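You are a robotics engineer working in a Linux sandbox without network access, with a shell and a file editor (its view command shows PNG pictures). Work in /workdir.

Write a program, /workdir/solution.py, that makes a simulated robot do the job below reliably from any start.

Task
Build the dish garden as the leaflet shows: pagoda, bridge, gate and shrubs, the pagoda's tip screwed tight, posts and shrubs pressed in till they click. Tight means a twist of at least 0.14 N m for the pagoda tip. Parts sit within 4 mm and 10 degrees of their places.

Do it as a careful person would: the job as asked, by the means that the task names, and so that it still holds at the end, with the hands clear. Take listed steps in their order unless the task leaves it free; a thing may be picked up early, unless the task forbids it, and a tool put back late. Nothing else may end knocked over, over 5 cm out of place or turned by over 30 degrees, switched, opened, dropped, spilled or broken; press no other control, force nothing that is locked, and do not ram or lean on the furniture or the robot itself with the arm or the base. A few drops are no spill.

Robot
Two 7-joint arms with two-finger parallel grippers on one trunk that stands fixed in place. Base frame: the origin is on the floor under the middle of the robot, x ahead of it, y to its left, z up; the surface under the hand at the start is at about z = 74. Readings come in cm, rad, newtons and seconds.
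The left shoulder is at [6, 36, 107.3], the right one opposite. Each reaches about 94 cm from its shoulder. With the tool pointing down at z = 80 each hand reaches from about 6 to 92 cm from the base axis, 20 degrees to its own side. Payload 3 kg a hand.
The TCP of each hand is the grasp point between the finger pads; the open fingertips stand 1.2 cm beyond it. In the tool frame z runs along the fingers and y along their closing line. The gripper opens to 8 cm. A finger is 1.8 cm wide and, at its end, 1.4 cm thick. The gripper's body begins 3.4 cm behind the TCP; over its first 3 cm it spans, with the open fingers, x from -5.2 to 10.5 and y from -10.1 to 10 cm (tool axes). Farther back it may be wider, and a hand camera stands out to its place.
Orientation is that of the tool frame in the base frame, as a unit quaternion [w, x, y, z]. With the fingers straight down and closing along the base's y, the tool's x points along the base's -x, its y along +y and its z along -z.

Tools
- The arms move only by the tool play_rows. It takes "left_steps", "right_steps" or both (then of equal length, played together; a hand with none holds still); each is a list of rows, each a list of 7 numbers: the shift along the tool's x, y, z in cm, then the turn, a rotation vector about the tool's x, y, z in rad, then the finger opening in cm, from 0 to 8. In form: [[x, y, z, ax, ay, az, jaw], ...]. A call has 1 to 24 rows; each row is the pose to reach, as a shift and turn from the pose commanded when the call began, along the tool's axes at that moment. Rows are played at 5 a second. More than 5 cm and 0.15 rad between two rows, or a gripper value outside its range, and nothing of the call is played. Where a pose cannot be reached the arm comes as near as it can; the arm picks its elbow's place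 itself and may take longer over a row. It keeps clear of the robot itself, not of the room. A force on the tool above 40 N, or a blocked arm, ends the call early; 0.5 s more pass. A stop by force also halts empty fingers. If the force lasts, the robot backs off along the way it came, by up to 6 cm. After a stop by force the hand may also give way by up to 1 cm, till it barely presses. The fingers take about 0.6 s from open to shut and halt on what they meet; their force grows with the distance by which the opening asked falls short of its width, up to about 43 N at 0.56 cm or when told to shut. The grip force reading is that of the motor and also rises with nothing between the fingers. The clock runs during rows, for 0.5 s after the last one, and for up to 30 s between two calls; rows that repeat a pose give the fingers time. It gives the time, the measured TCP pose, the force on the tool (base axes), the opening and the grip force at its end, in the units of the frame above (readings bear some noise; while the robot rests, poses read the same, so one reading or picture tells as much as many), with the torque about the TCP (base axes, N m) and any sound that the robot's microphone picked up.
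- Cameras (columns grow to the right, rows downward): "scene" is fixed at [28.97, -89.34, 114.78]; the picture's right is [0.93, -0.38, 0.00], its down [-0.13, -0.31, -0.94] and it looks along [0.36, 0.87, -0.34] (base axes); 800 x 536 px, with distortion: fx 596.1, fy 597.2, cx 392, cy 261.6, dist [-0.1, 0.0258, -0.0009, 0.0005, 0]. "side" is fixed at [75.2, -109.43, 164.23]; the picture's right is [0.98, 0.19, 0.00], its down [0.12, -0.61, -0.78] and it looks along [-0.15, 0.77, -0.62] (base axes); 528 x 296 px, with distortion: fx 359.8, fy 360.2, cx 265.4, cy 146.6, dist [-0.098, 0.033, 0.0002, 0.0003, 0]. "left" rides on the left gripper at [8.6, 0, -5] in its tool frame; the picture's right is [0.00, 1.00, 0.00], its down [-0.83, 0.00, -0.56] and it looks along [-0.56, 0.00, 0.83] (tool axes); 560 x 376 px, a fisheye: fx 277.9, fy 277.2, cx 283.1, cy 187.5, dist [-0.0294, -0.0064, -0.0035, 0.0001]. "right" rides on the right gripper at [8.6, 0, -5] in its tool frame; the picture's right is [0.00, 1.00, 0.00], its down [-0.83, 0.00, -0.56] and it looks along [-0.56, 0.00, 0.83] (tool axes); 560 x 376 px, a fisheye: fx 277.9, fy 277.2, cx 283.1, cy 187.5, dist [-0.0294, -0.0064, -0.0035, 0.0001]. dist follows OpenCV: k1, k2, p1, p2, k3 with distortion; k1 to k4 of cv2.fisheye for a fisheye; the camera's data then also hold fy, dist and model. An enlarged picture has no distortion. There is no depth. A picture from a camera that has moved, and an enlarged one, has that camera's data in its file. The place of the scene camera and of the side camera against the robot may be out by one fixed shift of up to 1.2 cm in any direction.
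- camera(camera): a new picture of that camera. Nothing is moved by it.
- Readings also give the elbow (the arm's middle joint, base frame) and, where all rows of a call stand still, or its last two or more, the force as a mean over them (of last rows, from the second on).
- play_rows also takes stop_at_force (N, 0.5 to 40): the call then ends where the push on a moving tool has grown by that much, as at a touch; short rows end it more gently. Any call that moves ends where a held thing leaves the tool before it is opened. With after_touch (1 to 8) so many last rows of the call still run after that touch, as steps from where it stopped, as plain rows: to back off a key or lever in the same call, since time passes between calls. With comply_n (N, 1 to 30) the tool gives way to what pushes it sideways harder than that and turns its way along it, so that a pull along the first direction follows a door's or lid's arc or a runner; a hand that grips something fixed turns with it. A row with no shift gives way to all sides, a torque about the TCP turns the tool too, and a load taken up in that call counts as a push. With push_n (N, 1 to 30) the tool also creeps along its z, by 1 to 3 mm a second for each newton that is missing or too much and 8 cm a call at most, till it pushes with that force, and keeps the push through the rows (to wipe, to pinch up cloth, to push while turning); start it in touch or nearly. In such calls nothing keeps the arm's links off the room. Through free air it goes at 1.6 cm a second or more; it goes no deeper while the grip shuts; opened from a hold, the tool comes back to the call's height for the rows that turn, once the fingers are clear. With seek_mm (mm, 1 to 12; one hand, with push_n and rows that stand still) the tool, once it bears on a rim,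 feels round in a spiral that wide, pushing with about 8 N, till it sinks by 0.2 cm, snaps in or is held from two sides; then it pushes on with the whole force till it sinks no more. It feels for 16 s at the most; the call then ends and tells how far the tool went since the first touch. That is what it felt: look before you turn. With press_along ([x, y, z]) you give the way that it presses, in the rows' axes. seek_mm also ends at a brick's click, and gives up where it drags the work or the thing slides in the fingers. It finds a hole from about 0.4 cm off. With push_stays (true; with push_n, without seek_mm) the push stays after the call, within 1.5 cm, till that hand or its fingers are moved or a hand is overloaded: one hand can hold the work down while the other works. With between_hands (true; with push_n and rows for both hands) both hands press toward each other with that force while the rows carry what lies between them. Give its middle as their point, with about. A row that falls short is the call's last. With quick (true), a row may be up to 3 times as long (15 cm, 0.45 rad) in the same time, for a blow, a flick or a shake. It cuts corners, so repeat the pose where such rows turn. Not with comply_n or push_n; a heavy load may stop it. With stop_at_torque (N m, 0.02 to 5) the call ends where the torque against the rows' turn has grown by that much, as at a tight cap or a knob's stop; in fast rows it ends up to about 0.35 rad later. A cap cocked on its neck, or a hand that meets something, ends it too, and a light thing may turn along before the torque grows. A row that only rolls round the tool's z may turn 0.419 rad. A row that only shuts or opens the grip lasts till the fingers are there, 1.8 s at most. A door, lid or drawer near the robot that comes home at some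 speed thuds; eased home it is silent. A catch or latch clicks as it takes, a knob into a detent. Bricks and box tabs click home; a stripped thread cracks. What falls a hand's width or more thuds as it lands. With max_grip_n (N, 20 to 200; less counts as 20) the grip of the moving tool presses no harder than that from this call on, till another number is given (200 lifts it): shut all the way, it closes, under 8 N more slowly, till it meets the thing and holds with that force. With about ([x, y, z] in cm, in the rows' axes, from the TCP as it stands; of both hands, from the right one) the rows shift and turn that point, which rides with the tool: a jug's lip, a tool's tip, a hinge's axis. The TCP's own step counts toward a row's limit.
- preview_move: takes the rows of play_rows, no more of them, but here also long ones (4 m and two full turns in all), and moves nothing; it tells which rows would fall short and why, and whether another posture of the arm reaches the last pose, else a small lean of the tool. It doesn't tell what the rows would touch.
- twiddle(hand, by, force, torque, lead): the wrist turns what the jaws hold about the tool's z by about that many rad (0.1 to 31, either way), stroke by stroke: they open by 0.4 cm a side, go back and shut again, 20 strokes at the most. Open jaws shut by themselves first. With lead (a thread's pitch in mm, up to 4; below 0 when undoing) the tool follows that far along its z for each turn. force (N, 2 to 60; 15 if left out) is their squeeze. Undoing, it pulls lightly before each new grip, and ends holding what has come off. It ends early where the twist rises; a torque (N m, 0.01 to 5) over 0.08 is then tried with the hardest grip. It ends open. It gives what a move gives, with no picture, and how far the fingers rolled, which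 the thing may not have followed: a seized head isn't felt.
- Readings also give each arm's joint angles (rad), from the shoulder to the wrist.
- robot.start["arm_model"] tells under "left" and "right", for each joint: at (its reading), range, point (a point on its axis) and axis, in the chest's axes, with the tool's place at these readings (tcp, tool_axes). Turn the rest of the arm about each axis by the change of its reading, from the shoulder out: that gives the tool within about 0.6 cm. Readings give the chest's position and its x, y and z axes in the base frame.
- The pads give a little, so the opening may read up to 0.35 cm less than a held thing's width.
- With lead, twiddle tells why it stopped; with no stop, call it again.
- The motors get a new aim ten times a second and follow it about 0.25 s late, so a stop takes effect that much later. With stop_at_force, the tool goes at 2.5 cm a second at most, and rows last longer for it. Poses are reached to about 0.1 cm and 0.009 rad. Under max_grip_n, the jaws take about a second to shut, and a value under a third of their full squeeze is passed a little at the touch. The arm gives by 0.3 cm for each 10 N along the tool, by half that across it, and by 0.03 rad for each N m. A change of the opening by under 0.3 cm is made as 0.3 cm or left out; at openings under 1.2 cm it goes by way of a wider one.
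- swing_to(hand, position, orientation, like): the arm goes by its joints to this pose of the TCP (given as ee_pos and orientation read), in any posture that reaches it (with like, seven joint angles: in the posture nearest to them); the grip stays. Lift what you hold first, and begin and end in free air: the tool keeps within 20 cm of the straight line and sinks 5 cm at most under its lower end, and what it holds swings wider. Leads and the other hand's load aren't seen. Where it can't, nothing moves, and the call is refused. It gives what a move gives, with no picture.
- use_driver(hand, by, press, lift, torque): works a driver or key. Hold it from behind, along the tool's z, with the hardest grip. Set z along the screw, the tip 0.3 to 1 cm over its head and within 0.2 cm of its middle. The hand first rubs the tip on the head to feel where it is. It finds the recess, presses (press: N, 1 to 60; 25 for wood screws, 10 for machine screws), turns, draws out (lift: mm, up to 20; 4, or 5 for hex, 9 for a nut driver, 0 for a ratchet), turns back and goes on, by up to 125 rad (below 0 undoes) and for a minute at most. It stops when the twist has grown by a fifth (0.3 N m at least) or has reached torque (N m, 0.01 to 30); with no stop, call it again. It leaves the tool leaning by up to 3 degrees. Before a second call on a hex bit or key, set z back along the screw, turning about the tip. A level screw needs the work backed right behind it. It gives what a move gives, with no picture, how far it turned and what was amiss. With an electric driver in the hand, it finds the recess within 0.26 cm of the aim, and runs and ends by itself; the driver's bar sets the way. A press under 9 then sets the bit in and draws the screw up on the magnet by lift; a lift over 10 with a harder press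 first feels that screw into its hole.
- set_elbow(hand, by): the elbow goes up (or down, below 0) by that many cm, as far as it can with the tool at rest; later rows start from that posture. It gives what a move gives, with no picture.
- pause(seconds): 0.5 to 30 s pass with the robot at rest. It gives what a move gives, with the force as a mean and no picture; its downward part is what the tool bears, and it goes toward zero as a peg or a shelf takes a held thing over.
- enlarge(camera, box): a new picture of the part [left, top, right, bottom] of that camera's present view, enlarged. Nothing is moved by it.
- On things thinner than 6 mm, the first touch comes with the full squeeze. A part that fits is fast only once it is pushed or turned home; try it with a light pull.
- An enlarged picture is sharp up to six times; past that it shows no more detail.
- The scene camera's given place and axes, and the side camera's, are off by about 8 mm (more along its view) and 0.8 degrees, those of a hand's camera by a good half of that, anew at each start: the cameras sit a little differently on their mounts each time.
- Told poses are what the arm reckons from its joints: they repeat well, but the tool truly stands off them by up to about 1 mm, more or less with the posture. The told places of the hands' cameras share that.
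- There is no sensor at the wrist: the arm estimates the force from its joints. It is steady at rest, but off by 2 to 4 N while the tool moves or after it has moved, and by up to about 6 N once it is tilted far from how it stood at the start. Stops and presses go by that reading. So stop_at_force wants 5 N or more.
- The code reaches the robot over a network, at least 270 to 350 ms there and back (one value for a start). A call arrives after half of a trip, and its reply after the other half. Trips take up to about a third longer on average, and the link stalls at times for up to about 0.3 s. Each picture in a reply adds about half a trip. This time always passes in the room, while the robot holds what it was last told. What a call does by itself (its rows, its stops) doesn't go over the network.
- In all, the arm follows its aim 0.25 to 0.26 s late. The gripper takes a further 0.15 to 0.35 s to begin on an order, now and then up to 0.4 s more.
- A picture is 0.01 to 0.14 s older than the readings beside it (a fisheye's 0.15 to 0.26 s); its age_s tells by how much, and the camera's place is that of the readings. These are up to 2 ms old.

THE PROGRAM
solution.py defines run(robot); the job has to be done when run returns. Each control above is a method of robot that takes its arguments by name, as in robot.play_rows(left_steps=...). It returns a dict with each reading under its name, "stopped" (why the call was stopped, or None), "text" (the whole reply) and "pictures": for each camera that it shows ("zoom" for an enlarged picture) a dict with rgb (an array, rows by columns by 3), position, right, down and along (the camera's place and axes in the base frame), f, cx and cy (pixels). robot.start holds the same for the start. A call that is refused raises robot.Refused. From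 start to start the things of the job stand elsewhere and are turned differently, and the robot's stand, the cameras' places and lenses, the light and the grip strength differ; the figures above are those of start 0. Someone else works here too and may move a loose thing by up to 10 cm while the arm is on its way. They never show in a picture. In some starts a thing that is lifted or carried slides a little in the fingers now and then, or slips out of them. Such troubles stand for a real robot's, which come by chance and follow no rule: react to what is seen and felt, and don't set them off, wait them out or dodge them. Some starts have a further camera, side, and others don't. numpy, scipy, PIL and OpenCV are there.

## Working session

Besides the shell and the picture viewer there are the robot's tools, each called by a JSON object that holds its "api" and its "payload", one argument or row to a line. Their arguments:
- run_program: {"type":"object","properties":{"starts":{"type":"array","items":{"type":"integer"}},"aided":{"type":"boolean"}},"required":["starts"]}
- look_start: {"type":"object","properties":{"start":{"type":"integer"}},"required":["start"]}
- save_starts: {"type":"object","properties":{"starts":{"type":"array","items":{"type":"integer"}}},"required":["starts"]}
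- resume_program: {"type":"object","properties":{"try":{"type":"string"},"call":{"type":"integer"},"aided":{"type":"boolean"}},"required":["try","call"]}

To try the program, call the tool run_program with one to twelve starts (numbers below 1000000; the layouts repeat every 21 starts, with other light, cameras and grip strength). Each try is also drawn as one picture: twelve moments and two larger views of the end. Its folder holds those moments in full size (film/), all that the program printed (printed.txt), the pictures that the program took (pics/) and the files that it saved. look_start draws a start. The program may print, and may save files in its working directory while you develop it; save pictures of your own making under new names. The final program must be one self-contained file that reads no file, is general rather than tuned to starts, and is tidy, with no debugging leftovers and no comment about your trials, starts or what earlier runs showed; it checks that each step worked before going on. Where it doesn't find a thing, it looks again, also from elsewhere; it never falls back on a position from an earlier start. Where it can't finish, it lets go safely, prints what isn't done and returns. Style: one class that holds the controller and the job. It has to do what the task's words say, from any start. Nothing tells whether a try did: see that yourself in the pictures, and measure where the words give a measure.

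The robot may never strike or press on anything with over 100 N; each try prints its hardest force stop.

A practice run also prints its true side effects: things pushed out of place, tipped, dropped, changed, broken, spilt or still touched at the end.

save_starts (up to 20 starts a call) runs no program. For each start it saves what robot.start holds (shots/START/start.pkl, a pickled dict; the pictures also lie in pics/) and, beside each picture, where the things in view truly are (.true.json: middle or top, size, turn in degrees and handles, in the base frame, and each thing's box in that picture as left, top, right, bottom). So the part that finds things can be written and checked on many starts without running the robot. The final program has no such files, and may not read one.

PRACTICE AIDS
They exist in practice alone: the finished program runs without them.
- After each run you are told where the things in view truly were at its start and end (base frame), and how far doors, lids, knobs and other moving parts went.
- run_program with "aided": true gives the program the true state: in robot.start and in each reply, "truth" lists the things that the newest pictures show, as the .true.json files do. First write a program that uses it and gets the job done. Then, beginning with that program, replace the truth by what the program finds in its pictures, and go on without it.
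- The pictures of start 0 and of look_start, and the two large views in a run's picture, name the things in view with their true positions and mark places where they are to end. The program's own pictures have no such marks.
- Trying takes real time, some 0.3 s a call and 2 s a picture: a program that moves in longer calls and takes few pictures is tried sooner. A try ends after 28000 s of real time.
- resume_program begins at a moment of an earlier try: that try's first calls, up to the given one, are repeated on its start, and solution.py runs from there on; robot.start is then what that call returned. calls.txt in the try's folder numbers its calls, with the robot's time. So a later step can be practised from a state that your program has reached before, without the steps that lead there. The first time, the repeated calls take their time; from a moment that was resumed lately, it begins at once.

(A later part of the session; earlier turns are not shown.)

```bash
cd /workdir && sed -n 1,535p p7_job.py
```

```text
# -------------------------------------------------------------------------------------- job

class Setback(Exception):
    """Something did not go as planned; the job looks again and plans anew."""


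def cheapest(plans):
    return min(plans, key=lambda plan: plan.cost, default=SimpleNamespace(cost=np.inf))


class Gardener:
    """The controller of both hands, and the job."""

    def __init__(self, robot):
        self.robot, start = robot, robot.start
        chest = frame(start["chest position"], start["chest axes"])
        self.hands = [SimpleNamespace(name=name, side=side, arm=make_arm(start["arm_model"][name], chest), load=None,
                                      firm=True, jaw=start[name + "_gripper_width"]) for name, side in zip(HANDS, (1, -1))]
        self.clicked = False
        self.read(start)
        for hand in self.hands:
            hand.lens = make_view(start["pictures"][hand.name])
            hand.mount, hand.eye, hand.white = inv(hand.T) @ hand.lens.told, np.eye(4), None
        self.dish = self.rack = self.leaflet = None
        self.wall = 55.0
        self.steps = leaflet_steps()
        self.things = [SimpleNamespace(name=step.name, kind=KINDS[step.name], T=None, last=None, fell=False, sure=0.0,
                                       moves=0, fumbles=0) for step in self.steps]
        self.surveyed, self.searched, self.shunned = False, False, []
        self.chance = np.random.default_rng(0)

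    # ---------------------------------------------------------------------------- controls

    def read(self, reply):
        self.reply = reply
        self.clicked |= "snap" in str(reply.get("heard"))
        for hand in self.hands:
            w, *xyz = reply[hand.name + "_orientation"]
            hand.T = pose(reply[hand.name + "_ee_pos"], Rotation.from_quat([*xyz, w]).as_rotvec())
            hand.joints = np.array(reply[hand.name + "_joint angles"])
            hand.width = reply[hand.name + "_gripper_width"]
        for hand in self.hands:
            if hand.load:
                hand.load.T = hand.T @ hand.grasp
                if hand.width < 0.25:
                    thing, hand.load = hand.load, None
                    self.lose(thing, "slipped out of the fingers", fell=True)

    def lose(self, thing, why, fell=False):
        thing.last, thing.T, thing.sure = centre(thing.kind, thing.T), None, 0.0
        thing.fell |= fell
        self.searched = False
        raise Setback(f"the {thing.name} {why}")

    def call(self, control, **arguments):
        try:
            return getattr(self.robot, control)(**arguments)
        except self.robot.Refused as refusal:
            raise Setback(f"{control} was refused: {refusal}") from None

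    def play(self, hand, poses, jaw=None, **options):
        """Move through the poses. Returns whether the last one was reached."""
        hand.jaw = hand.jaw if jaw is None else jaw
        for chunk in (poses[i:i + 24] for i in range(0, len(poses), 24)):
            steps = [inv(hand.T) @ T for T in chunk]
            rows = [[*T[:3, 3].tolist(), *rotvec_of(T).tolist(), float(hand.jaw)] for T in steps]
            self.read(self.call("play_rows", **{hand.name + "_steps": rows}, **options))
            if hand.load and "left the tool" in str(self.reply["stopped"]):
                self.play(hand, [hand.T] * 16)
                raise Setback(f"the {hand.load.name} shifted in the fingers")
            if self.reply["stopped"] or gap(hand.T, chunk[-1]) > 0.8 or twist(hand.T, chunk[-1]) > 1.1:
                return False
        return True

    def go(self, hand, T, step=3.5, jaw=None, **options):
        return self.play(hand, line(hand.T, T, step) + [T], jaw, **options)

    def approach(self, hand, P):
        """Move gently to P. The force reading is rough, so a stop counts only if it comes twice, and not at the outset."""
        start = hand.T
        for force in (7, 8, 11, 15, 20):
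            before = hand.T
            if self.go(hand, P, 0.3, stop_at_force=force) or gap(hand.T, P) < 0.3:
                return True
            if gap(hand.T, before) < 0.3 and gap(hand.T, start) > 0.8:
                break
        return False

    def rise(self, hand, by):
        return self.go(hand, moved(hand.T, Z * by), 1.5)

    def back_off(self, hand):
        """Rise till the fingers, at any opening, or the part in them are clear of everything."""
        boxes = boxes_at(hand.grasp, hand.load.kind.boxes) if hand.load else [box(1.8, 11, -3.5, 1.2)]
        lifts = np.arange(4.0, 18.0)
        room = clearance([moved(hand.T, Z * z) for z in lifts], boxes, self.obstacles(hand.load))
        self.rise(hand, lifts[np.argmax(room > 0.6)])

    def settle(self, hand, T):
        for _ in range(4):
            self.play(hand, line(hand.T, T, 1.0) + [T, T], stop_at_force=14)
            if gap(hand.T, T) < 0.035 or self.reply["stopped"]:
                break

    def set_jaw(self, hand, jaw, **options):
        self.play(hand, [hand.T] * 2, jaw, **options)

    def other(self, hand):
        return self.hands[hand is self.hands[0]]

    # ----------------------------------------------------------------------------- the room

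    def fixtures(self):
        pairs = ((DISH, self.dish), (RACK, self.rack), (LEAFLET, self.leaflet))
        return [(kind, T) for kind, T in pairs if T is not None]

    def thing_boxes(self, *skip):
        return [b for thing in self.things if thing.T is not None and all(thing is not s for s in skip)
                for b in boxes_at(thing.T, thing.kind.boxes)]

    def parts_at(self, kind, T):
        return [thing for thing in self.things if thing.kind is kind and thing.T is not None and gap(thing.T, T) < 1]

    def obstacles(self, *skip):
        room = [box(300, 300, TABLE - 20, TABLE), box(300, 10, TABLE, 170, y=self.wall + 5)]
        return room + [b for kind, T in self.fixtures() for b in boxes_at(T, kind.boxes)] + self.thing_boxes(*skip)

    def arm_boxes(self, hand, T=None):
        """The hand and the forearm as they stand, or as they would at T."""
        joints = [hand.joints] if T is None else natural(hand.arm, [T])[0]
        return (boxes_at(hand.T if T is None else T, body_boxes() + finger_boxes(hand.width))
                + boxes_at(forearm_poses(hand.arm, np.array(joints))[0], FOREARM))

    def arm_room(self, hand, joints, obstacles, far=3.0):
        """For each posture, the forearm's gap to the obstacles, or the elbow's to the wall, which it may drift toward."""
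        elbow = forward(hand.arm, joints)[2][:, 3, 1] + 5 * np.abs(joints[:, 2])
        return np.minimum(clearance(forearm_poses(hand.arm, joints), FOREARM, obstacles, far), 2 * (self.wall - 13 - elbow))

    def floors(self, point, doubt):
        """The levels on which something within doubt of a point may lie."""
        levels = [TABLE]
        for T, half, level in ((self.dish, (15, 10), LAWN), (self.rack, (10.5, 10.2), 1.95)):
            outside = 9.0 if T is None else (np.abs(carry(inv(T), point)[:2]) - half).max()
            levels = [TABLE + level] if outside < -doubt else levels + [TABLE + level] * int(outside < doubt)
        return levels

    def loose(self, name=None):
        return [thing for thing in self.things
                if name in (None, thing.name) and all(step.thing is not thing for step in self.steps)]

    def base(self, step):
        """What the step's part is fitted into: the thing if it is one, its kind and pose, and the part's goal."""
        if step.name != "railing":
            return None, DISH, self.dish, self.dish @ step.seat
        deck = next(s for s in self.steps if s.name == "deck")
        return deck.thing, deck.thing.kind, deck.thing.T, deck.thing.T @ inv(deck.seat) @ step.seat

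    def goal(self, step):
        return self.base(step)[3]

    def aim(self, step):
        """The pose in which the part goes in. A far railing uses its slot's play to lean toward the arms."""
        goal = self.goal(step)
        return goal @ turn(X, 3 * np.sign(goal[0, 1]) * (step.name == "railing" and goal[0, 3] > 79.5))

    # ------------------------------------------------------------------------------- moving

    def rate(self, hand, poses, widths, skip, rise):
        """A cost for going down to each tool pose from rise above it; inf where that can't be done."""
        poses, obstacles = np.array(poses), self.obstacles(skip)
        widths = np.broadcast_to(widths, len(poses))
        keys = np.round(np.c_[poses.reshape(-1, 16), widths] * 40).astype(int)
        _, first, back = np.unique(keys, axis=0, return_index=True, return_inverse=True)
        poses, widths = poses[first], widths[first]
        cost = np.where(poses[:, 2, 2] < 0.1, 0.0, np.inf)
        for lift, width in itertools.product((0, rise / 2, rise), np.unique(widths)):
            index = np.flatnonzero(np.isfinite(cost) & (widths == width))
            if len(index):
                lifted = shift(z=lift) @ poses[index]
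                room = np.minimum(clearance(lifted, body_boxes(), obstacles, 1.5) / 1.5,
                                  3 * clearance(lifted, finger_boxes(width + 0.7), obstacles, 0.5))
                cost[index] = np.maximum(cost[index], np.interp(room, (-0.15, 0.1, 1), (8, 0.9, 0), left=np.inf))
        for lift in (0, rise):
            index = np.flatnonzero(np.isfinite(cost))
            if len(index):
                joints, posture = natural(hand.arm, shift(z=lift) @ poses[index])
                room = self.arm_room(hand, joints, obstacles)
                cost[index] += np.where(room > 0, posture / 2 + np.maximum(0, 1.5 - room) / 3, np.inf)
        for name, T in self.shunned:
            cost += 1.5 * (name == hand.name) * (np.abs((poses - T) * [12, 12, 12, 1]).max((1, 2)) < 2.2)
        return (cost + 0.015 * np.maximum(0, -hand.side * poses[:, 1, 3]))[back.ravel()]

    def find_path(self, hand, start, joints, target, then=(), room=-np.inf):
        """The lowest clear way to the target, which needs room round it and from which the arm can go on through then.

        Returns the path and the joints at its end.
        """
        other = self.arm_boxes(self.other(hand))
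        obstacles = self.obstacles(hand.load) + [(B, half, margin + 1.5) for B, half, margin in other]
        boxes = body_boxes() + finger_boxes(hand.width if hand.load else max(hand.jaw, hand.width))
        boxes += boxes_at(hand.grasp, hand.load.kind.boxes) if hand.load else []
        limit = natural(hand.arm, [[target, *then][-1]])[1][0] + 0.7
        ends = clearance([start, target], boxes, obstacles)
        low, top = sorted((start[2, 3], target[2, 3]))
        levels = [low, (low + top) / 2, top] + [top + h for h in (3, 6, 10, 15, 21, 28) if top + h < 116]
        for z in levels if ends[1] > room else ():
            A, B = (moved(T, Z * max(0, z - T[2, 3])) for T in (start, target))
            for ease in (1, 0.5, 0.25):
                legs = line(start, A, 3), route(hand.arm, A, B, ease), line(B, target, 3)
                path = [T for leg in legs for T in leg]
                dense = [blend(a, b, s) for a, b in zip([start] + path, path) for s in (1 / 3, 2 / 3, 1)]
                aside = np.array([[np.linalg.norm((T - E)[:2, 3]) + twist(T, E) / 10 for E in (start, target)]
                                  for T in dense])
                if (clearance(dense, boxes, obstacles) < (ends - 0.15 + 0.3 * aside).min(1).clip(max=1.5)).any():
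                    continue
                postures, cost = follow(hand.arm, joints, path + list(then))
                if np.isfinite(cost).all() and cost[-1] < limit and self.arm_room(hand, postures, obstacles).min() > 0:
                    return path, postures[len(path) - 1]
        return None, None

    def paths_via(self, hand, waypoints, target, then):
        for waypoint in waypoints:
            first, joints = self.find_path(hand, hand.T, hand.joints, waypoint, room=1.5)
            if first and (second := self.find_path(hand, waypoint, joints, target, then)[0]):
                yield first + second

    def way(self, hand, target, then=()):
        """A clear path to the target, or None. A part is kept low as long as can be: from high up it would bounce far."""
        path = self.find_path(hand, hand.T, hand.joints, target, then)[0]
        if hand.load and (path is None or max(T[2, 3] for T in path) > 87):
            back = unit((hand.T - target)[:2, 3])
            spots = [target[:2, 3] + back * by for by in (7, 13)] + [(x, hand.side * 22) for x in (60, 50)]
            low = self.paths_via(hand, [pose((*spot, z), rotvec_of(target)) for spot in spots for z in (83, 87)], target, then)
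            path = min([*itertools.islice(low, 2)] + [path] * bool(path), default=None,
                       key=lambda poses: sum((T[2, 3] - TABLE) ** 2 for T in poses))
        high = [tool_at((x, hand.side * y, z)) for x, y, z in ((52, 24, 104), (44, 34, 110), (62, 30, 108))]
        return path or next(self.paths_via(hand, high, target, then), None)

    def go_back(self, hand):
        """Take a hand back to its own side, if there is a way. Returns whether it went."""
        sides = min(hand.side * 54, self.wall - 14), hand.side * 38
        paths = (self.way(hand, pose((42, y, 110), rotvec_of(turned))) for turned in (DOWN, hand.T) for y in sides)
        return any(path and self.play(hand, path) for path in paths)

    def withdraw(self, hand):
        other = self.other(hand)
        for remedy in (lambda: self.raise_elbow(hand), lambda: other.load or self.go_back(other), lambda: self.unwind(hand)):
            if self.go_back(hand):
                return
            remedy()

    def travel(self, hand, target, then=(), jaw=None):
        if gap(hand.T, target) < 0.5 and twist(hand.T, target) < 1 and jaw in (None, hand.jaw):
            return
        hand.jaw = hand.jaw if jaw is None else jaw
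        other, path = self.other(hand), self.way(hand, target, then)
        for remedy in (lambda: self.raise_elbow(hand), lambda: other.load or self.withdraw(other),
                       lambda: self.turn_ahead(hand, target), lambda: self.unwind(hand)):
            if path is None:
                remedy()
                path = self.way(hand, target, then)
        if path is None or not self.play(hand, path + [target]):
            self.shunned += [(hand.name, T) for T in [target, *then[-1:]]]
            raise Setback(f"the {hand.name} hand did not get to its place")

    def raise_elbow(self, hand):
        if abs(hand.joints[2]) > 0.3:
            self.read(self.call("set_elbow", hand=hand.name, by=25))

    def turn_ahead(self, hand, target):
        """Turn the hand as the target wants it, in free air; the elbow drifts aside in a long turn, and is raised again."""
        self.play(hand, self.way(hand, pose((52, hand.side * 20, 106), rotvec_of(target))) or [])
        self.raise_elbow(hand)

    def unwind(self, hand):
        """Bring the arm back into its usual posture, high over its own side of the table."""
        self.rise(hand, max(0.1, 104 - hand.T[2, 3]))
        if hand.T[2, 3] < 92:
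            raise Setback(f"the {hand.name} hand can't rise")
        hub = tool_at((50, hand.side * 28, 108))
        *xyz, w = Rotation.from_matrix(hub[:3, :3]).as_quat().tolist()
        self.read(self.call("swing_to", hand=hand.name, position=hub[:3, 3].tolist(), orientation=[w, *xyz],
                            like=natural(hand.arm, [hub])[0][0].tolist()))

    def aimed(self, hand, point, spin, tilt, distance):
        """The tool pose from which the hand's camera looks at a point."""
        T = tool_at((0, 0, 0), spin, tilt)
        return moved(T, point - carry(T @ hand.mount, Z * distance))

    def park(self, hand, work, kind, T):
        """Take the hand out of the way of the other's work poses, to where it best adds to that one's view of a part at T."""
        other, focus = self.other(hand), T[:3, 3] - Z
        busy = [self.arm_boxes(other, P) for P in work]
        spots = [hand.T] + [self.aimed(hand, focus, hand.side * spin, tilt, distance) for spin in range(-140, 61, 20)
                            for tilt in (8, 30) for distance in (30, 40, 52)]
        joints, posture = natural(hand.arm, spots)
        obstacles = sum(busy, self.obstacles(other.load))
        room = np.minimum(clearance(spots, body_boxes() + finger_boxes(0), obstacles, 6),
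                          self.arm_room(hand, joints, obstacles, 6))
        cost = np.where(room > 2, (6 - room) / 4 + posture / 3, np.inf)
        solids = [box_solid(*b) for b in self.thing_boxes(*self.parts_at(kind, T), other.load) + busy[-1]]
        known = np.diag([6, 400, 6, 9000, 60, 9000] if kind.long else [16, 16, 16, 130, 130, 130])
        known = known + insight(altered(other.lens, T=work[-1] @ other.mount, screens=solids), kind.shape, T)
        for k in np.flatnonzero(np.isfinite(cost)):
            eye = spots[k] @ hand.mount
            doubt = np.diag(np.linalg.inv(known + insight(altered(hand.lens, T=eye, screens=solids), kind.shape, T)))
            cost[k] += ((12 + 12 * kind.long) * np.sqrt(doubt @ [1, 1, 0.3, 4, 4, 0])
                        + 3 * (angle(focus - eye[:3, 3], eye[:3, 2]) > 20)
                        + 0.25 * (k > 0) + 0.01 * max(0, 15 - hand.side * spots[k][1, 3]))
        hand.jaw = 0.0
        for k in np.argsort(cost)[:5]:
            path = k and np.isfinite(cost[k]) and self.way(hand, spots[k])
            if (k == 0 and np.isfinite(cost[0])) or (path and self.play(hand, path + [spots[k]])):
                return
        self.withdraw(hand)

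    def make_room(self, hand, T):
        """Withdraw the other hand if it is in the way of this one's pose T."""
        if clearance([np.eye(4)], self.arm_boxes(hand, T), self.arm_boxes(self.other(hand)), 7)[0] < 5:
            self.withdraw(self.other(hand))

    def watch(self, hand, point, spin, tilt, distance):
        """Point the hand's camera at a point, if the arm can. Returns whether it did."""
        T = self.aimed(hand, point, spin, tilt, distance)
        if self.rate(hand, [T], 0.0, None, 2)[0] > 4:
            return False
        self.make_room(hand, T)
        self.travel(hand, T, jaw=0.0)
        return True

    # ------------------------------------------------------------------------------ looking

    def view_of(self, hand, picture, skip):
        """A picture with the solids that hide parts of it: the hands and all known things but skip."""
        boxes = boxes_at(hand.T, finger_boxes(hand.width + 0.2) + body_boxes()[:1]) + self.arm_boxes(self.other(hand))
        view = make_view(picture, hand.eye, hand.white, hand.name)
        view.screens = screens_in(view, boxes + self.thing_boxes(*skip))
        return view

    def photo(self, hand, *skip):
        return self.view_of(hand, self.call("camera", camera=hand.name)["pictures"][hand.name], skip)

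    def zoom(self, hand, point, radius, *skip):
        """An enlarged view of what lies within radius of the point."""
        lens = hand.lens
        lens.T = hand.T @ hand.mount @ hand.eye
        size = np.array(lens.rgb.shape[1::-1])
        half = np.clip(lens.fx * radius / np.linalg.norm(point - lens.T[:3, 3]), size[0] / 12, size[1] / 2 - 2)
        middle = np.clip(project(lens, point)[0], half + 1, size - half - 1)
        reply = self.call("enlarge", camera=hand.name, box=[int(v) for v in (*(middle - half), *(middle + half))])
        return self.view_of(hand, reply["pictures"]["zoom"], skip)

    def close_up(self, hand, point, radius, *skip):
        """An enlarged view in which the dish, the rack and the leaflet hide things too."""
        view = self.zoom(hand, point, radius, *skip)
        view.screens += screens_in(view, [b for kind, T in self.fixtures() for b in boxes_at(T, kind.boxes)])
        return view

    def lookouts(self):
        """Poses from which the hand cameras see the table; the first four see all of it."""
        spots = ((56, 18, 108, 0, -10), (68, 38, 106, 0, 0), (44, 36, 104, 0, -20), (76, 22, 108, 50, -15),
                 (62, 34, 104, -70, 0), (78, 42, 104, -35, 0))
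        return [(hand, tool_at((x, hand.side * y, z), hand.side * spin, tilt))
                for x, y, z, spin, tilt in spots for hand in self.hands]

    def lookouts_near(self, point):
        """Poses from which the hand cameras see what lies round a point, from up to three sides."""
        spots = []
        for spin, tilt in ((0, -20), (-80, -10), (70, -10)):
            options = [(hand, self.aimed(hand, np.r_[point[:2], TABLE], hand.side * (spin + more), tilt, distance))
                       for hand in self.hands for more in (0, -25) for distance in (33, 40)]
            costs = [self.rate(hand, [T], 0.0, None, 2)[0] for hand, T in options]
            spots += [options[np.argmin(costs)]] if min(costs) < 4 else []
        return spots

    def look_out(self, hand, T):
        self.make_room(hand, T)
        self.travel(hand, T, jaw=0.0)
        view = self.photo(hand, *self.doubtful())
        if hand.white is None:
            view.white = hand.white = table_colour(view)
        view.chart = colour_map(view)
        return view

    def find_fixtures(self, views):
        self.wall = find_wall(views)
        if self.rack is None or not any(step.tries for step in self.steps if step.name == "railing"):
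            self.rack = find_board(views, RACK, "wood", 1.95, self.wall - 1)
        self.leaflet = find_leaflet(views, self.dish)

    def survey(self):
        """Find the dish, the rack, the leaflet and the wall, and calibrate the cameras on the dish."""
        views, dish = [], None
        for count, (hand, T) in enumerate(self.lookouts(), 1):
            views.append(self.look_out(hand, T))
            dish = find_board(views, DISH, "lawn", LAWN, self.wall) if count >= 4 else None
            if dish is not None:
                self.move_dish(dish)
                self.find_fixtures(views)
                if self.rack is not None and self.leaflet is not None:
                    break
        if dish is None:
            raise Setback("the dish is nowhere to be seen")
        self.calibrate_cameras()
        for view in views:
            view.T = view.told @ self.hands[HANDS.index(view.name)].eye
            view.chart = colour_map(view)
        self.find_fixtures(views)
        self.surveyed = True

    def calibrate_cameras(self):
        middle, views = carry(self.dish, Z * LAWN), []
        for hand in self.hands:
            for spin, tilt, distance in ((0, -20, 31), (50, -20, 32), (-85, -10, 33), (-30, 15, 44)):
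                if any(self.watch(hand, middle, hand.side * spin, tilt + 4 * more, distance + more) for more in (0, 3, 6, 9)):
                    views.append(self.zoom(hand, middle, 17))
        sightings = [sight_dish(view, self.dish) for view in views]
        clear = [(view, T) for view, (T, share) in zip(views, sightings) if share > 0.85]
        if any(sum(view.name == hand.name for view, _ in clear) < 2 for hand in self.hands):
            raise Setback("the dish does not show clearly")
        dish, eyes = calibrate(*zip(*clear), DISH.shape, self.dish)
        self.move_dish(dish)
        for hand, eye in zip(self.hands, eyes):
            hand.eye = eye

    def confirm(self, hand, thing):
        """Measure a resting part anew with one camera. Returns whether it is still about there."""
        kind, point = thing.kind, centre(thing.kind, thing.T)
        view = self.close_up(hand, point, kind.radius + 1.5, thing)
        merit, T = refine(view, kind, thing.T, 0.7)
        if merit < 0.8:
            crown = (kind.leafy * np.clip(thing.sure, 0.5, 0.8) * filled(view, kind, thing.T), thing.T)
            rests = likely_rests(kind, True) if thing.fell else kind.rests
            if thing.fell:
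                askew = fit([view], kind.shape, thing.T, (0.5, 0.5, 0.3, 4, 4, 8))[0]
                merit, T = max((merit, T), refine(view, kind, askew, 0.7), key=lambda found: found[0])
            merit, T = max((merit, T), crown, identify(view, project(view, point)[0], kind, self.floors, rests, 0.4),
                           key=lambda found: found[0])
        there = merit > (0.35 if np.linalg.norm(centre(kind, T) - point) < 0.7 else 0.6)
        if there:
            thing.T, thing.sure = unrolled(kind, T), merit
        return there

    def find_parts(self):
        """Look round till every part is found; a doubtful find may give way to a better one."""
        near = [spot for thing in self.doubtful() if thing.last is not None for spot in self.lookouts_near(thing.last)]
        for count, (hand, T) in enumerate(near + self.lookouts()):
            if all(thing.T is not None and count >= 4 for thing in self.doubtful()):
                return
            view = self.look_out(hand, T)
            view.screens += screens_in(view, boxes_at(self.leaflet, LEAFLET.boxes)) if self.leaflet is not None else []
            view.chart = colour_map(view)
            ground, eye = view.chart.ground, view.T[:3, 3]
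            within = on_table(ground, self.wall + 1) & (np.linalg.norm(ground - eye, axis=2) < 1.45 * (eye[2] - TABLE))
            for colour in ("crimson", "leaf", "red", "wood", "dark", "brass"):
                for uv in blobs(view, colour, 2.0, 110, within):
                    self.examine(hand, view, uv, colour)
        for thing in self.doubtful():
            thing.fell = True

    def doubtful(self):
        return [thing for thing in self.loose() if thing.T is None or thing.sure <= thing.kind.proof]

    def examine(self, hand, view, uv, colour):
        """Take a close look at a patch of colour, and note the missing part that it turns out to be."""
        wanted = [thing for thing in self.doubtful() if thing.kind.colour == colour]
        point = on_level(view, uv, TABLE + 1.5)
        known = screens_in(view, self.thing_boxes(*self.doubtful()))
        if not wanted or hidden(view.T[:3, 3], point[None], known, -0.3)[0]:
            return
        point = on_level(view, uv, self.floors(point, 0.0)[0] + 1.5)
        close = self.close_up(hand, point, 2.5 + max(thing.kind.radius for thing in wanted), *self.doubtful())
        fell, uv = any(thing.fell for thing in wanted), project(close, point)[0]
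        merit, T, kind = max(((*identify(close, uv, kind, self.floors, likely_rests(kind, fell)), kind)
                              for name, kind in KINDS.items() if any(thing.name == name for thing in wanted)),
                             key=lambda found: found[0])
        if merit > kind.proof - 0.25:
            here = [thing for thing in wanted if thing.T is not None
                    and np.linalg.norm(centre(thing.kind, thing.T) - centre(kind, T)) < 2.5]
            if all(thing.sure < merit for thing in here):
                for thing in here:
                    thing.T = None
                thing = min((t for t in wanted if t.kind is kind), key=lambda t: t.sure * (t.T is not None))
                if thing.T is None or thing.sure < merit:
                    thing.T, thing.sure = unrolled(kind, T), merit
        for thing in wanted:
            if thing.T is None and thing.kind is kind and thing.sure < merit:
                thing.last, thing.sure = centre(kind, T), merit

    def find_rack_parts(self):
        """Look at the rack's holders for the parts that are not yet known."""
        hand, middle = self.hands[int(self.rack[1, 3] < 0)], carry(self.rack, Z * 4)
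        if any(self.watch(hand, middle, spin, 5, 36) for spin in (0, 20, -20)):
            for name, place in RACK_PLACES:
                twins, T = self.loose(name), self.rack @ place
                missing = [thing for thing in twins if thing.T is None]
                if missing and all(thing.T is None or gap(thing.T, T) > 1.5 for thing in twins):
                    missing[0].T = T
                    missing[0].T = missing[0].T if self.confirm(hand, missing[0]) else None

    def move_dish(self, T):
        for step in self.steps:
            if step.thing:
                step.thing.T = T @ inv(self.dish) @ step.thing.T
        self.dish = T

    def close_views(self, hand, step, thing, T):
        """Both hands' views of a part at T over its place, each aligned on what the part goes into.

        If the near hand sees too little of that, its view is aligned on the part, as the other hand sees it.
        """
        base, kind, B, goal = self.base(step)
        point = centre(thing.kind, T)
        reach = (point[2] - min(goal[2, 3], TABLE + LAWN + 3)) / 2
        views = [self.zoom(hand, point, thing.kind.radius + 3, thing, base),
                 self.zoom(self.other(hand), point - Z * reach, reach + thing.kind.radius + 2, thing, base)]
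        aligned = []
        for view in views:
            same = [altered(view, screens=view.screens + screens_in(view, boxes_at(T, thing.kind.boxes)))]
            seen = best_fit(same, kind.shape, round_about(B, view.T[:3, :2].T, 0.3), (0.15, 0.15, 0.15, 0.1, 0.1, 0.3), 0.2)
            view.screens += [place_solid(B, planes) for planes in kind.shape.solids]
            view.screens += [box_solid(*box(300, 300, TABLE, TABLE + LAWN - 0.2))]
            if evidence(same, kind.shape, seen) > 0.18 and view.T[2, 3] > goal[2, 3] + step.entry:
                view.T = B @ inv(seen) @ view.T
                aligned.append(view)
        if not aligned:
            self.surveyed = base is not None
            self.review()
            raise Setback(f"the place for the {thing.name} does not show where it was")
        if aligned[0] is views[0]:
            return aligned
        guess = self.tool_in(hand, views) @ hand.pictured if hand.load is thing else T
        seen = fit(views[:1], thing.kind.shape, guess, (0.3, 0.3, 0.3, 3, 3, 3), 0.3)[0]
        views[0].T = fit(aligned, thing.kind.shape, seen, (0.15, 0.15, 0.15, 0, 0, 0), 0.3)[0] @ inv(seen) @ views[0].T
        return views
```

```bash
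cd /workdir && sed -n 536,1051p p7_job.py
```

```text
    def tool_in(self, hand, views):
        """The tool's pose as the hand's own view has it; that differs by some millimetres from the pose that is read."""
        return next(view.T for view in views if view.name == hand.name) @ inv(hand.mount @ hand.eye)

    def measure_held(self, hand, views):
        """Update how the part sits in the fingers. Returns whether the views show it."""
        kind, tool = hand.load.kind, self.tool_in(hand, views)
        T, axes = tool @ hand.pictured, tool[:3, :3]
        sway = 5 if kind.round else 0.4 if hand.firm else 8
        near = round_about(T, axes.T[::2], 0.25)
        slid = [moved(tool @ turn(Y, a) @ hand.caught, -Z * down) for a in (0, 8, -8, 17, -17, 27, -27, 38, -38)
                for down in (0, 0.5, 1.1, 1.7, -1, -2)]
        slid += [tool @ hand.caught @ shift(x) for x in (-2, -1.5, -1, -0.5, 0.5, 1, 1.5, 2) if not kind.round]
        slid += flipped(kind, slid)
        if kind.round:
            slid += [pose(tool[:3, 3], T[:3, :3] @ np.radians([a, b, 0])) @ pose(-tool[:3, 3]) @ T
                     for a, b in itertools.product(range(-24, 25, 8), repeat=2)]
        found = best_fit(views, kind.shape, near, (0.2, 0.12, 0.2, sway, 4, sway), 0.3, axes)
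        shows = [evidence([view], kind.shape, found) for view in views]
        if min(shows) < 0.12 or evidence(views, kind.shape, found) < (0.42 if kind.round or kind.colour == "wood" else 0.3):
            far = best_fit(views, kind.shape, slid, (0.25, 0.12, 0.25, sway, 5, sway), 0.3, axes)
            if evidence(views, kind.shape, far) > max(0.25, evidence(views, kind.shape, found) + 0.1):
                found = far
        shown = evidence(views, kind.shape, found) > 0.12
        if shown:
            hand.load.T = nearest_alike(kind, found, T) if kind.round else found
            hand.grasp, hand.pictured = inv(hand.T) @ hand.load.T, inv(tool) @ hand.load.T
        return shown

    # ----------------------------------------------------------------------------- planning

    def seatings(self, hand, thing, step, grips):
        """For each grip, the cost of seating the part with it and the goal pose that is best for it."""
        goals = alike(thing.kind, self.aim(step))
        poses = [Q @ grip.pose for grip in grips for Q in goals]
        widths = np.repeat([grip.width for grip in grips], len(goals))
        blind = (poses @ hand.mount)[:, 2, 3] < goals[0][2, 3] + step.entry
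        cost = (self.rate(hand, poses, widths, thing, step.entry + 1.5) + 1.2 * blind).reshape(len(grips), -1)
        return np.where([grip.firm for grip in grips], cost.min(1), np.inf), [goals[k] for k in cost.argmin(1)]

    def free_spots(self, thing, count):
        spots = np.array([shift(x, y, TABLE) for x in range(38, 80, 3) for y in range(-45, 46, 3)])
        room = clearance(spots, [box(0, 0, 2, 2)], self.obstacles(thing)[1:], 13)
        between = (thing.T[:2, 3] + self.dish[:2, 3]) / 2
        score = np.where(room > thing.kind.radius + 1.5,
                         0.6 * room - 0.1 * np.linalg.norm(spots[:, :2, 3] - between, axis=1), -np.inf)
        chosen = []
        for k in np.argsort(-score):
            if np.isfinite(score[k]) and len(chosen) < count and all(gap(spots[k], S) > 9 for S in chosen):
                chosen.append(spots[k])
        return chosen

    def resting_places(self, thing, step):
        """Places on the table for a change of grip, each with the cost of finishing the step from there."""
        rest = resting(thing.kind, thing.kind.rests[0])
        places = [S @ turn(Z, yaw) for S in self.free_spots(thing, 8) for yaw in range(0, 360, 30)]
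        grips, onward = firm_grips(thing.kind, rest, 0.0), np.full(len(places), 12.0)
        for hand in self.hands:
            cost = self.seatings(hand, thing, step, grips)[0] + [grip.cost for grip in grips]
            for k in np.argsort(cost)[:6]:
                if np.isfinite(cost[k]) and places:
                    poses = [S @ rest @ grips[k].pose for S in places]
                    onward = np.minimum(onward, cost[k] + self.rate(hand, poses, grips[k].width, thing, 5))
        return places, onward

    def plan_seat(self, thing, step, hand, grips, cost):
        onward, goals = self.seatings(hand, thing, step, grips)
        k = np.argmin(cost + onward)
        yield SimpleNamespace(cost=cost[k] + onward[k], hand=hand, grip=grips[k], then="seat", T=goals[k] @ grips[k].pose)

    def plan_rest(self, thing, step, hand, grips, cost):
        places, onward = self.resting_places(thing, step)
        for k in np.argsort(cost)[:10] if places else ():
            poses, tidy = set_down_poses(thing.kind, grips[k])
            for P in poses:
                total = (2 + thing.moves + cost[k] + (onward if tidy else 12 + onward / 10)
                         + self.rate(hand, [S @ P for S in places], grips[k].width, thing, 5))
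                yield SimpleNamespace(cost=total.min(), hand=hand, grip=grips[k], then="rest", T=places[total.argmin()] @ P)

    def plan_hand_over(self, thing, step, hand, grips, cost):
        taker, takes, pairs = self.other(hand), firm_grips(thing.kind, UPRIGHT, -9.0), []
        onward = np.minimum(self.seatings(taker, thing, step, takes)[0], 5) + [take.cost for take in takes]
        poses, widths = np.array([take.pose for take in takes]), np.array([take.width for take in takes])
        for grip, start in zip(grips, cost):
            own = boxes_at(grip.pose, body_boxes() + finger_boxes(grip.width) + finger_boxes(grip.width + 1))
            for width in np.unique(widths) if grip.firm else ():
                index = np.flatnonzero(widths == width)
                room = np.minimum(clearance(poses[index], body_boxes(), own, 3) / 3,
                                  2 * clearance(poses[index], finger_boxes(width) + finger_boxes(width + 1.2), own, 0.5))
                pairs += [(start + onward[k] + 3 * (1 - r), grip, takes[k]) for k, r in zip(index, room) if r > 0.2]
        spots = ((46, 0, 92), (53, 0, 94), (52, 0, 100), (44, 0, 104))
        for start, grip, take in sorted(pairs, key=lambda pair: pair[0])[:8]:
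            places = meeting_poses(*(grip.pose, take.pose)[::hand.side], spots)
            total = (2.9 + thing.moves + start + 0.03 * (np.array(places)[:, 2, 3] - 92)
                     + sum(self.rate(h, [T @ g.pose for T in places], g.width, thing, 2)
                           for h, g in ((hand, grip), (taker, take))))
            yield SimpleNamespace(cost=total.min(), hand=hand, grip=grip, then="hand over", take=take,
                                  T=places[total.argmin()] @ grip.pose)

    def drag_ways(self, thing):
        """The shifts that a part is free to make along its floor, each with a cost for how it then lies."""
        kind, middle, level = thing.kind, centre(thing.kind, thing.T), lowest(thing.kind, thing.T)
        walls = [b for b in self.obstacles(thing) if box_top(*b) > level + 0.4]
        least, grips = min(0.2, clearance([thing.T], kind.boxes, walls)[0]) - 0.1, firm_grips(kind, thing.T, level)
        for heading, length in itertools.product(range(0, 360, 8), (2, 3, 5, 8, 12, 17, 23)):
            way = turn(Z, heading)[:3, 0] * length
            room = clearance([moved(thing.T, way * share) for share in np.arange(1, length + 1) / length], kind.boxes, walls)
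            if room.min() > least and self.floors(middle + way, 1.5) == self.floors(middle, 0.0):
                poses, widths = [moved(thing.T @ grip.pose, way) for grip in grips], [grip.width for grip in grips]
                hold = min([8] + [self.rate(hand, poses, widths, thing, 5).min() for hand in self.hands if grips])
                yield way, hold - room[-1] + 0.03 * length + 0.1 * way[0] / length

    def plan_drag(self, thing):
        """Plans to slide a part that the jaws can't get hold of to where they can."""
        top = np.r_[centre(thing.kind, thing.T)[:2], carry(thing.T, thing.kind.hull)[:, 2].max()]
        poses = [pressing(top, spin, tilt) for spin in range(-180, 180, 20) for tilt in (0, 20, -20, -40)]
        for (way, score), hand in itertools.product(sorted(self.drag_ways(thing), key=lambda w: w[1])[:12], self.hands):
            along = [moved(P, way * share) for share in (0, 1 / 3, 2 / 3, 1) for P in poses]
            cost = self.rate(hand, along, 0.0, thing, 4).reshape(4, -1).mean(0) + [2 + 2 * P[2, 2] for P in poses]
            P = poses[cost.argmin()]
            yield SimpleNamespace(cost=18 - 8 * thing.fumbles + score + cost.min(), hand=hand,
                                  grip=make_grip(inv(thing.T) @ P, 0.0), then="drag", T=moved(P, way))

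    def usable(self, hand, thing, grips):
        """The hand, those of the grips that it can take on the part, and their costs."""
        cost = self.rate(hand, [thing.T @ g.approach for g in grips], [g.width for g in grips], thing, 5) if grips else []
        index = np.flatnonzero(np.isfinite(cost))
        return hand, [grips[k] for k in index], np.array([cost[k] + grips[k].cost for k in index])

    def starts(self, thing):
        """The hand that holds a part, or those that can take it firmly, each with its grips and their costs."""
        for hand in self.hands:
            if hand.load is thing:
                return [(hand, [make_grip(inv(hand.grasp), hand.width, firm=hand.firm)], np.zeros(1))]
        kind = thing.kind
        grips = firm_grips(kind, thing.T, lowest(kind, thing.T)) if thing.sure > 0.5 or not kind.leafy else []
        grips += leaning_grips(grips) if kind.long else []
        return [start for start in (self.usable(hand, thing, grips) for hand in self.hands) if start[1]]

    def rough_start(self, hand, thing):
        """A start with rough grips: they are drawn by chance, and the best ones are varied to find better."""
        grips, cost, others = [], [], self.obstacles(thing)
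        for count in range(9):
            if grips and count > 1:
                poses = np.array([thing.T @ grips[k].approach @ pose(*self.chance.normal(size=(2, 3)) * [[0.25], [0.06]])
                                  for k in self.chance.choice(np.argsort(cost)[:12], 300)])
            else:
                poses = chance_poses(thing.kind, thing.T, self.chance)
            more = [grip for grip in rough_grips(thing.kind, thing.T, hand.arm, poses)
                    if clearance([thing.T @ grip.approach], [box(1.8, grip.width, -1.4, 1.1)], others)[0] > 0]
            _, more, costs = self.usable(hand, thing, more)
            grips, cost = grips + more, np.r_[cost, costs]
        return hand, grips, cost

    def plan(self, thing, step):
        """The best way on with a part: how to hold it, and whether to seat it, lay it down, hand it over or drag it."""
        starts, plans = self.starts(thing), []
        for planner, least in ((self.plan_seat, 0), (self.plan_rest, 2.5), (self.plan_hand_over, 6)):
            if cheapest(plans).cost > least:
                plans += [plan for start in starts for plan in planner(thing, step, *start)]
        held = any(hand.load for hand in self.hands)
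        if cheapest(plans).cost > 9 and not held:
            starts = [self.rough_start(hand, thing) for hand in self.hands]
            plans += [plan for start in starts if start[1] for plan in self.plan_rest(thing, step, *start)]
        if cheapest(plans).cost > 15 - 8 * thing.fumbles and not held:
            plans += self.plan_drag(thing)
        return cheapest(plans)

    # ----------------------------------------------------------------------------- handling

    def opening(self, T, width, thing):
        """How far the jaws can open round a part at the tool pose T."""
        obstacles = self.obstacles(thing)[1:]
        return min(8.0, next((width + more for more in (2.0, 1.5, 1.1)
                              if clearance([T], finger_boxes(width + more), obstacles)[0] > 0.1), width + 0.7))

    def pick(self, hand, thing, grip):
        kind, planned = thing.kind, thing.T @ grip.approach
        jaw = self.opening(planned, grip.width, thing)
        above = moved(planned, Z * 5)
        self.travel(hand, above, line(above, planned), jaw)
        if not self.confirm(hand, thing):
            self.lose(thing, "is no longer where it was")
        P = nearest_alike(kind, thing.T, planned @ inv(grip.approach)) @ grip.approach
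        if gap(P, planned) > 0.3 and self.rate(hand, [P], grip.width, thing, 5)[0] > 4:
            raise Setback(f"the {thing.name} needs another grip")
        self.go(hand, moved(P, Z * 4), jaw=self.opening(P, grip.width, thing))
        if self.approach(hand, P) and self.close_on(hand, thing, grip):
            self.back_off(hand)
            self.measure_held(hand, [self.zoom(hand, centre(kind, thing.T), kind.radius + 1, thing)])
        else:
            self.back_off(hand)
            self.shunned.append((hand.name, planned))
            thing.fumbles += 1
            self.lose(thing, "was not caught", fell=True)

    def close_on(self, hand, thing, grip):
        """Shut the jaws on a part. Returns whether they hold it as meant; if not, they open again."""
        jaw, slack = hand.jaw, 1.1 if thing.kind.leafy else 0.3
        self.set_jaw(hand, 0.0, max_grip_n=thing.kind.squeeze)
        if hand.width < 0.3 or (grip.firm and abs(hand.width - grip.width) > slack):
            self.set_jaw(hand, jaw)
            return False
        hand.load, hand.firm, hand.grasp = thing, grip.firm, inv(hand.T) @ thing.T @ grip.approach @ inv(grip.pose)
        hand.caught = hand.pictured = hand.grasp = shift(y=-(hand.grasp @ grip.pose)[1, 3]) @ hand.grasp
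        thing.fumbles = 0
        return True

    def drag(self, hand, thing, P, end):
        """Press on a part with shut fingers at P, and slide it along to end."""
        above, way = moved(P, Z * 4), (end - P)[:3, 3]
        self.travel(hand, above, line(above, P), 0.0)
        self.approach(hand, moved(P, Z * 0.1))
        start = hand.T
        self.play(hand, [moved(start, way * share) for share in np.linspace(-0.2, 1, 24).clip(0)], push_n=7,
                  press_along=(-start[2, :3]).tolist())
        thing.T, thing.fell, thing.fumbles = moved(thing.T, (hand.T - start)[:3, 3] * [1, 1, 0]), True, 0
        self.back_off(hand)
        self.shunned.append((hand.name, end))
        if not self.confirm(hand, thing):
            self.lose(thing, "did not follow the fingers")

    def hand_over(self, giver, P, take):
        taker, thing, back = self.other(giver), giver.load, shift(z=-7)
        self.travel(giver, P, line(P, P @ back))
        P = thing.T @ take.pose
        self.travel(taker, P @ back, line(P @ back, P), take.width + 1.2)
        point, radius = centre(thing.kind, thing.T), thing.kind.radius + 1
        self.measure_held(giver, [self.zoom(hand, point, radius, thing) for hand in self.hands])
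        P = thing.T @ take.pose
        self.go(taker, P @ shift(z=-5))
        if not (self.approach(taker, P) and self.close_on(taker, thing, take)):
            self.go(taker, taker.T @ back, 1.5)
            self.shunned.append((giver.name, giver.T))
            raise Setback(f"the {thing.name} was not handed over")
        giver.load, thing.moves = None, thing.moves + 1
        self.set_jaw(giver, giver.width + 1.0)
        self.go(giver, giver.T @ back, 1.0)
        self.measure_held(taker, [self.zoom(taker, point, radius, thing)])

    def release(self, hand):
        """Let go and back off. Where the jaws open at a slant, the hand rises as much as the lower finger sinks."""
        thing, hand.load = hand.load, None
        jaw = self.opening(hand.T, hand.width, thing)
        self.play(hand, [moved(hand.T, Z * abs(hand.T[2, 1]) * (jaw - hand.width) / 2)] * 2, jaw)
        self.back_off(hand)

    def lay_down(self, hand, P):
        thing, above = hand.load, moved(P, Z * 4)
        self.travel(hand, above, line(above, P))
        self.approach(hand, moved(P, Z * 0.8))
        self.go(hand, moved(P, -Z * 0.3), 0.08, stop_at_force=5)
        self.release(hand)
        thing.T = moved(thing.T, Z * (TABLE - lowest(thing.kind, thing.T)))
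        thing.moves += 1
        if not self.confirm(hand, thing) or thing.sure <= thing.kind.proof:
            self.lose(thing, "may not lie as it was put down", fell=True)

    def line_up(self, hand, step, aside):
        """Bring the held part just over the mouth of its seat, or aside of it. Returns the tool pose that seats it."""
        thing = hand.load
        for _ in range(3):
            if not self.measure_held(hand, self.close_views(hand, step, thing, thing.T)):
                hand.firm = False
                raise Setback(f"the {thing.name} does not show clearly in the fingers")
            P = nearest_alike(thing.kind, self.aim(step) @ shift(*aside), thing.T) @ inv(hand.grasp)
            off = np.linalg.norm((P - hand.T)[:2, 3]) + twist(P, hand.T) / 15
            if off > 1 and not np.isfinite(self.rate(hand, [P], hand.width, thing, step.entry + 1.5)[0]):
                raise Setback(f"the {thing.name} has turned in the fingers")
            self.settle(hand, moved(P, Z * (step.entry + 0.5)))
            if off < 0.4:
                break
        return P

    def lower(self, hand, P, entry):
        """Go down to P, slowly at the mouth and at the end, till the way is barred. Returns the height left.

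        The force reading is rough, so a stop counts only if it comes twice at one height.
        """
        heights = np.r_[np.arange(entry + 0.4, max(entry - 2.0, 0.6), -0.12), np.arange(entry - 2.0, 0.6, -0.4),
                        np.arange(0.6, -0.75, -0.08)]
        left = np.inf
        for force in (5, 5.5, 6.5, 8, 9, 11, 13, 15):
            rows = [moved(P, Z * h) for h in heights if P[2, 3] + h < hand.T[2, 3]]
            free = self.play(hand, rows, stop_at_force=force)
            left, before = hand.T[2, 3] - P[2, 3], left
            if free or (before - left < 0.15 and left < entry + 0.25):
                break
        return left

    def seek(self, hand, P, entry, home):
        """Feel round for the way in and follow it, as long as that gets the part deeper. Returns the height left."""
        left = hand.T[2, 3] - P[2, 3]
        for _ in range(3):
            self.play(hand, [hand.T] * 3, push_n=8, seek_mm=2.5, press_along=(-hand.T[2, :3]).tolist())
            left, before = hand.T[2, 3] - P[2, 3], left
            if before - left > 5:
                left = self.lower(hand, moved(hand.T, -Z * left), entry)
            if left < home or before - left < 0.7:
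                break
        return left

    def press(self, hand):
        """Push straight down, harder each time, till there is a click. The arm gives more along the tool than across."""
        for depth in (0.45, 0.68, 0.9, 1.1, 1.3):
            if self.clicked:
                break
            give = -depth * (Z + hand.T[2, 2] * hand.T[:3, 2])
            ramp = np.r_[np.linspace(0.2, 1, 11), 1, 1, 1, 0.7, 0.35, 0, 0]
            self.play(hand, [moved(hand.T, give * share) for share in ramp], stop_at_force=37)
        return self.clicked

    def seat(self, hand, step, P):
        """Put the held part into its place. A long part would turn in the fingers if it felt its way in."""
        thing, above = hand.load, moved(P, Z * (step.entry + 1.5))
        self.travel(hand, above, line(above, P))
        self.park(self.other(hand), [P, above], thing.kind, thing.T)
        long = thing.kind.long
        for count, aside in enumerate(((0, 0), (0, 0), (0.14, 0), (-0.14, 0), (0, 0.09), (0, -0.09))):
            P, self.clicked = self.line_up(hand, step, aside), False
            left, home = self.lower(hand, P, step.entry), step.entry / 2 if long else 0.55
            if left > max(home, 0 if count else step.entry - 2.2) and (count > 4 or not long):
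                left = self.seek(hand, P, step.entry, home)
            if -0.5 < left < home:
                step.clicked = step.clicks and self.press(hand)
                step.thing, step.hand = thing, hand
                self.release(hand)
                return
            self.rise(hand, step.entry + 1.0 - left)
        self.shunned.append((hand.name, P))
        step.misses += 1
        hand.firm = step.misses % 2 == 1
        raise Setback(f"the {thing.name} does not go in")

    def inspect(self, hand, step, thing):
        """The pose in which the cameras show a part on or just over its seat, or None."""
        kind = thing.kind
        views, goal = self.close_views(hand, step, thing, self.goal(step)), self.goal(step)
        tipped = [goal @ shift(x) @ turn(Y, a * np.sign(x)) @ shift(-x) for x in (-2.3, 2.3) for a in (7, 15)]
        T = best_fit(views, kind.shape, [goal] + tipped * kind.long + flipped(kind, [goal]), (0.3, 0.3, 0.3, 4, 4, 4), 0.3)
        if max(filled(view, kind, T) for view in views) > 0.2 and evidence(views, kind.shape, T) > 0.16:
            return T
        return goal if step.clicked and min(filled(view, kind, goal) for view in views) > 0.7 else None

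    def sits(self, step, T):
        kind, goal = KINDS[step.name], self.goal(step)
        off = centre(kind, T) - centre(kind, goal)
        return np.linalg.norm(off[:2]) < 0.35 and -0.5 < off[2] < 0.3 and twist(T, nearest_alike(kind, goal, T)) < 7

    def check(self, hand, step):
        """Look, from other sides if need be, whether the step's part sits; one that does not is loose again."""
        thing, seen = step.thing, None
        for spin in (None, 0, -70, 50):
            point = centre(thing.kind, self.goal(step))
            if spin is not None:
                if not any(self.watch(hand, point, hand.side * spin, 15, distance) for distance in (22, 28, 34)):
                    continue
                self.park(self.other(hand), [hand.T], thing.kind, self.goal(step))
            T = self.inspect(hand, step, thing)
            if T is not None and self.sits(step, T):
                thing.T = flat(*T[:2, 3], self.goal(step)[2, 3], yaw_of(T)) if step.name == "deck" else self.goal(step)
                return
            seen = seen if T is None else T
        step.thing = None
        if seen is None:
            self.lose(thing, "is not in its place", fell=True)
        thing.T = seen
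        raise Setback(f"the {thing.name} does not sit well")

    def reach_down(self, thing, height, jaw):
        """Bring the better hand straight over a seated part. Returns it and the tool pose at that height on the part."""
        spins = [tool_at(carry(thing.T, Z * height), spin) for spin in range(-90, 91, 15)]
        costs = {hand.name: ndimage.maximum_filter1d(self.rate(hand, spins, jaw, thing, 4), 5) for hand in self.hands}
        hand = min(self.hands, key=lambda h: costs[h.name].min())
        P = spins[costs[hand.name].argmin()]
        self.park(self.other(hand), [P, moved(P, Z * 4)], thing.kind, thing.T)
        self.travel(hand, moved(P, Z * 4), line(moved(P, Z * 4), P), jaw)
        return hand, P

    def push_home(self, step):
        """Press a part that stands in its socket from above, with shut fingers."""
        hand, P = self.reach_down(step.thing, step.thing.kind.hull[:, 2].max() + 1.2, 0.0)
        self.settle(hand, moved(P, Z * 2))
        self.clicked = False
        self.lower(hand, P, 1.5)
        step.clicked = self.press(hand)
        self.back_off(hand)
        return hand

    def tighten(self, step):
        """Take the tip from straight above and screw it down."""
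        thing = step.thing
        hand, P = self.reach_down(thing, 1.4, 4.5)
        view = self.zoom(hand, centre(thing.kind, thing.T), 4, thing)
        T, share = fit([view], thing.kind.shape, thing.T, (0.3, 0.3, 0.02, 3, 3, 1), 0.3)
        P = moved(P, (T - thing.T)[:3, 3] * (share > 0.5))
        self.settle(hand, moved(P, Z * 2))
        self.approach(hand, P)
        for _ in range(4):
            self.read(self.call("twiddle", hand=hand.name, by=25, force=15, torque=0.19, lead=1.0))
            tight = "rose to the torque" in self.reply["text"]
            if tight:
                break
        self.set_jaw(hand, 4.5)
        self.back_off(hand)
        if not tight:
            raise Setback("the tip does not get tight")
        return hand

    # ------------------------------------------------------------------------------ the job

    def review(self):
        """Have the bridge looked at again: it only lies in its place, and a jolt can lift it."""
        for step in self.steps:
            step.done &= step.name not in ("deck", "railing")

    def recover(self, step):
        """Look for the missing parts; one that was lost right over its seat may have dropped into it."""
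        goal = self.goal(step)
        for thing in self.loose(step.name):
            if thing.T is None and thing.last is not None and np.linalg.norm((thing.last - goal[:3, 3])[:2]) < 1.5:
                if not step.tried_seat:
                    step.thing, step.hand, step.tried_seat, thing.T = thing, self.hands[int(goal[1, 3] < 0)], True, goal
                    return
        if self.rack is not None and any(thing.T is None for name, _ in RACK_PLACES for thing in self.loose(name)):
            self.find_rack_parts()
        self.find_parts()
        self.searched = True

    def finish(self, step):
        """Make sure that a part sits, and make it fast if it is to be."""
        self.check(step.hand, step)
        if step.name == "tip":
            self.check(self.tighten(step), step)
        for _ in range(2):
            if step.clicks and not step.clicked:
                self.check(self.push_home(step), step)
        step.done = True
        if step.clicks and all(other.done for other in self.steps if other.clicks):
            self.review()

    def advance(self, step):
        """One more move toward the end of a step."""
        held = [hand.load for hand in self.hands if hand.load]
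        if not self.surveyed:
            return self.survey()
        if step.thing:
            return self.finish(step)
        if held and held[0].name != step.name:
            return self.put_down()
        if not held and not (self.searched and any(thing.T is not None for thing in self.loose(step.name))):
            self.recover(step)
            if step.thing:
                return
        things = held or [thing for thing in self.loose(step.name) if thing.T is not None]
        plans = [(self.plan(thing, step), thing) for thing in things]
        plan, thing = min(plans, key=lambda p: p[0].cost, default=(None, None))
        if plan is None or not np.isfinite(plan.cost):
            self.surveyed, self.searched = bool(plans), False
            for thing in things or self.loose():
                thing.sure, thing.fell = 0.0, True
            raise Setback(f"the {step.name} can't be " + ("reached" if plans else "found"))
        hand, lift = plan.hand, Z * (step.entry + 1.5)
        work = [moved(thing.T @ plan.grip.approach, Z * z) for z in (0, 6)] * (not held) + [plan.T]
        if plan.then == "seat":
            self.park(self.other(hand), work + [moved(plan.T, lift)], thing.kind, moved(self.goal(step), lift))
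        for T in work * (plan.then != "seat"):
            self.make_room(hand, T)
        if plan.then == "drag":
            self.drag(hand, thing, work[0], plan.T)
        elif not held:
            self.pick(hand, thing, plan.grip)
        elif plan.then == "seat":
            self.seat(hand, step, plan.T)
        elif plan.then == "rest":
            self.lay_down(hand, plan.T)
        else:
            self.hand_over(hand, plan.T, plan.take)

    def put_down(self):
        """Lay whatever is held on a free spot of the table."""
        for hand in self.hands:
            if hand.load:
                step = next(step for step in self.steps if step.name == hand.load.name)
                plan = cheapest(self.plan_rest(hand.load, step, *self.starts(hand.load)[0]))
                if not np.isfinite(plan.cost):
                    raise Setback(f"there is no room to lay down the {step.name}")
                self.make_room(hand, plan.T)
                self.lay_down(hand, plan.T)

    def clear_hands(self):
        self.put_down()
        for hand in self.hands:
            self.withdraw(hand)

    def attempt(self, action, *arguments):
        try:
            action(*arguments)
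            return True
        except Setback as setback:
            print(f"Trying again: {setback}.")
            return False

    def build(self):
        while (step := next((step for step in self.steps if not step.done), None)) and step.tries < 30:
            step.tries += 1
            self.attempt(self.advance, step)
        any(self.attempt(self.clear_hands) for _ in range(3))
        left = [step.name if not step.done else f"the click of a {step.name}" for step in self.steps
                if not step.done or step.clicks > step.clicked]
        print("Not done: " + ", ".join(left) if left else "The dish garden is built.")


def run(robot):
    Gardener(robot).build()
```

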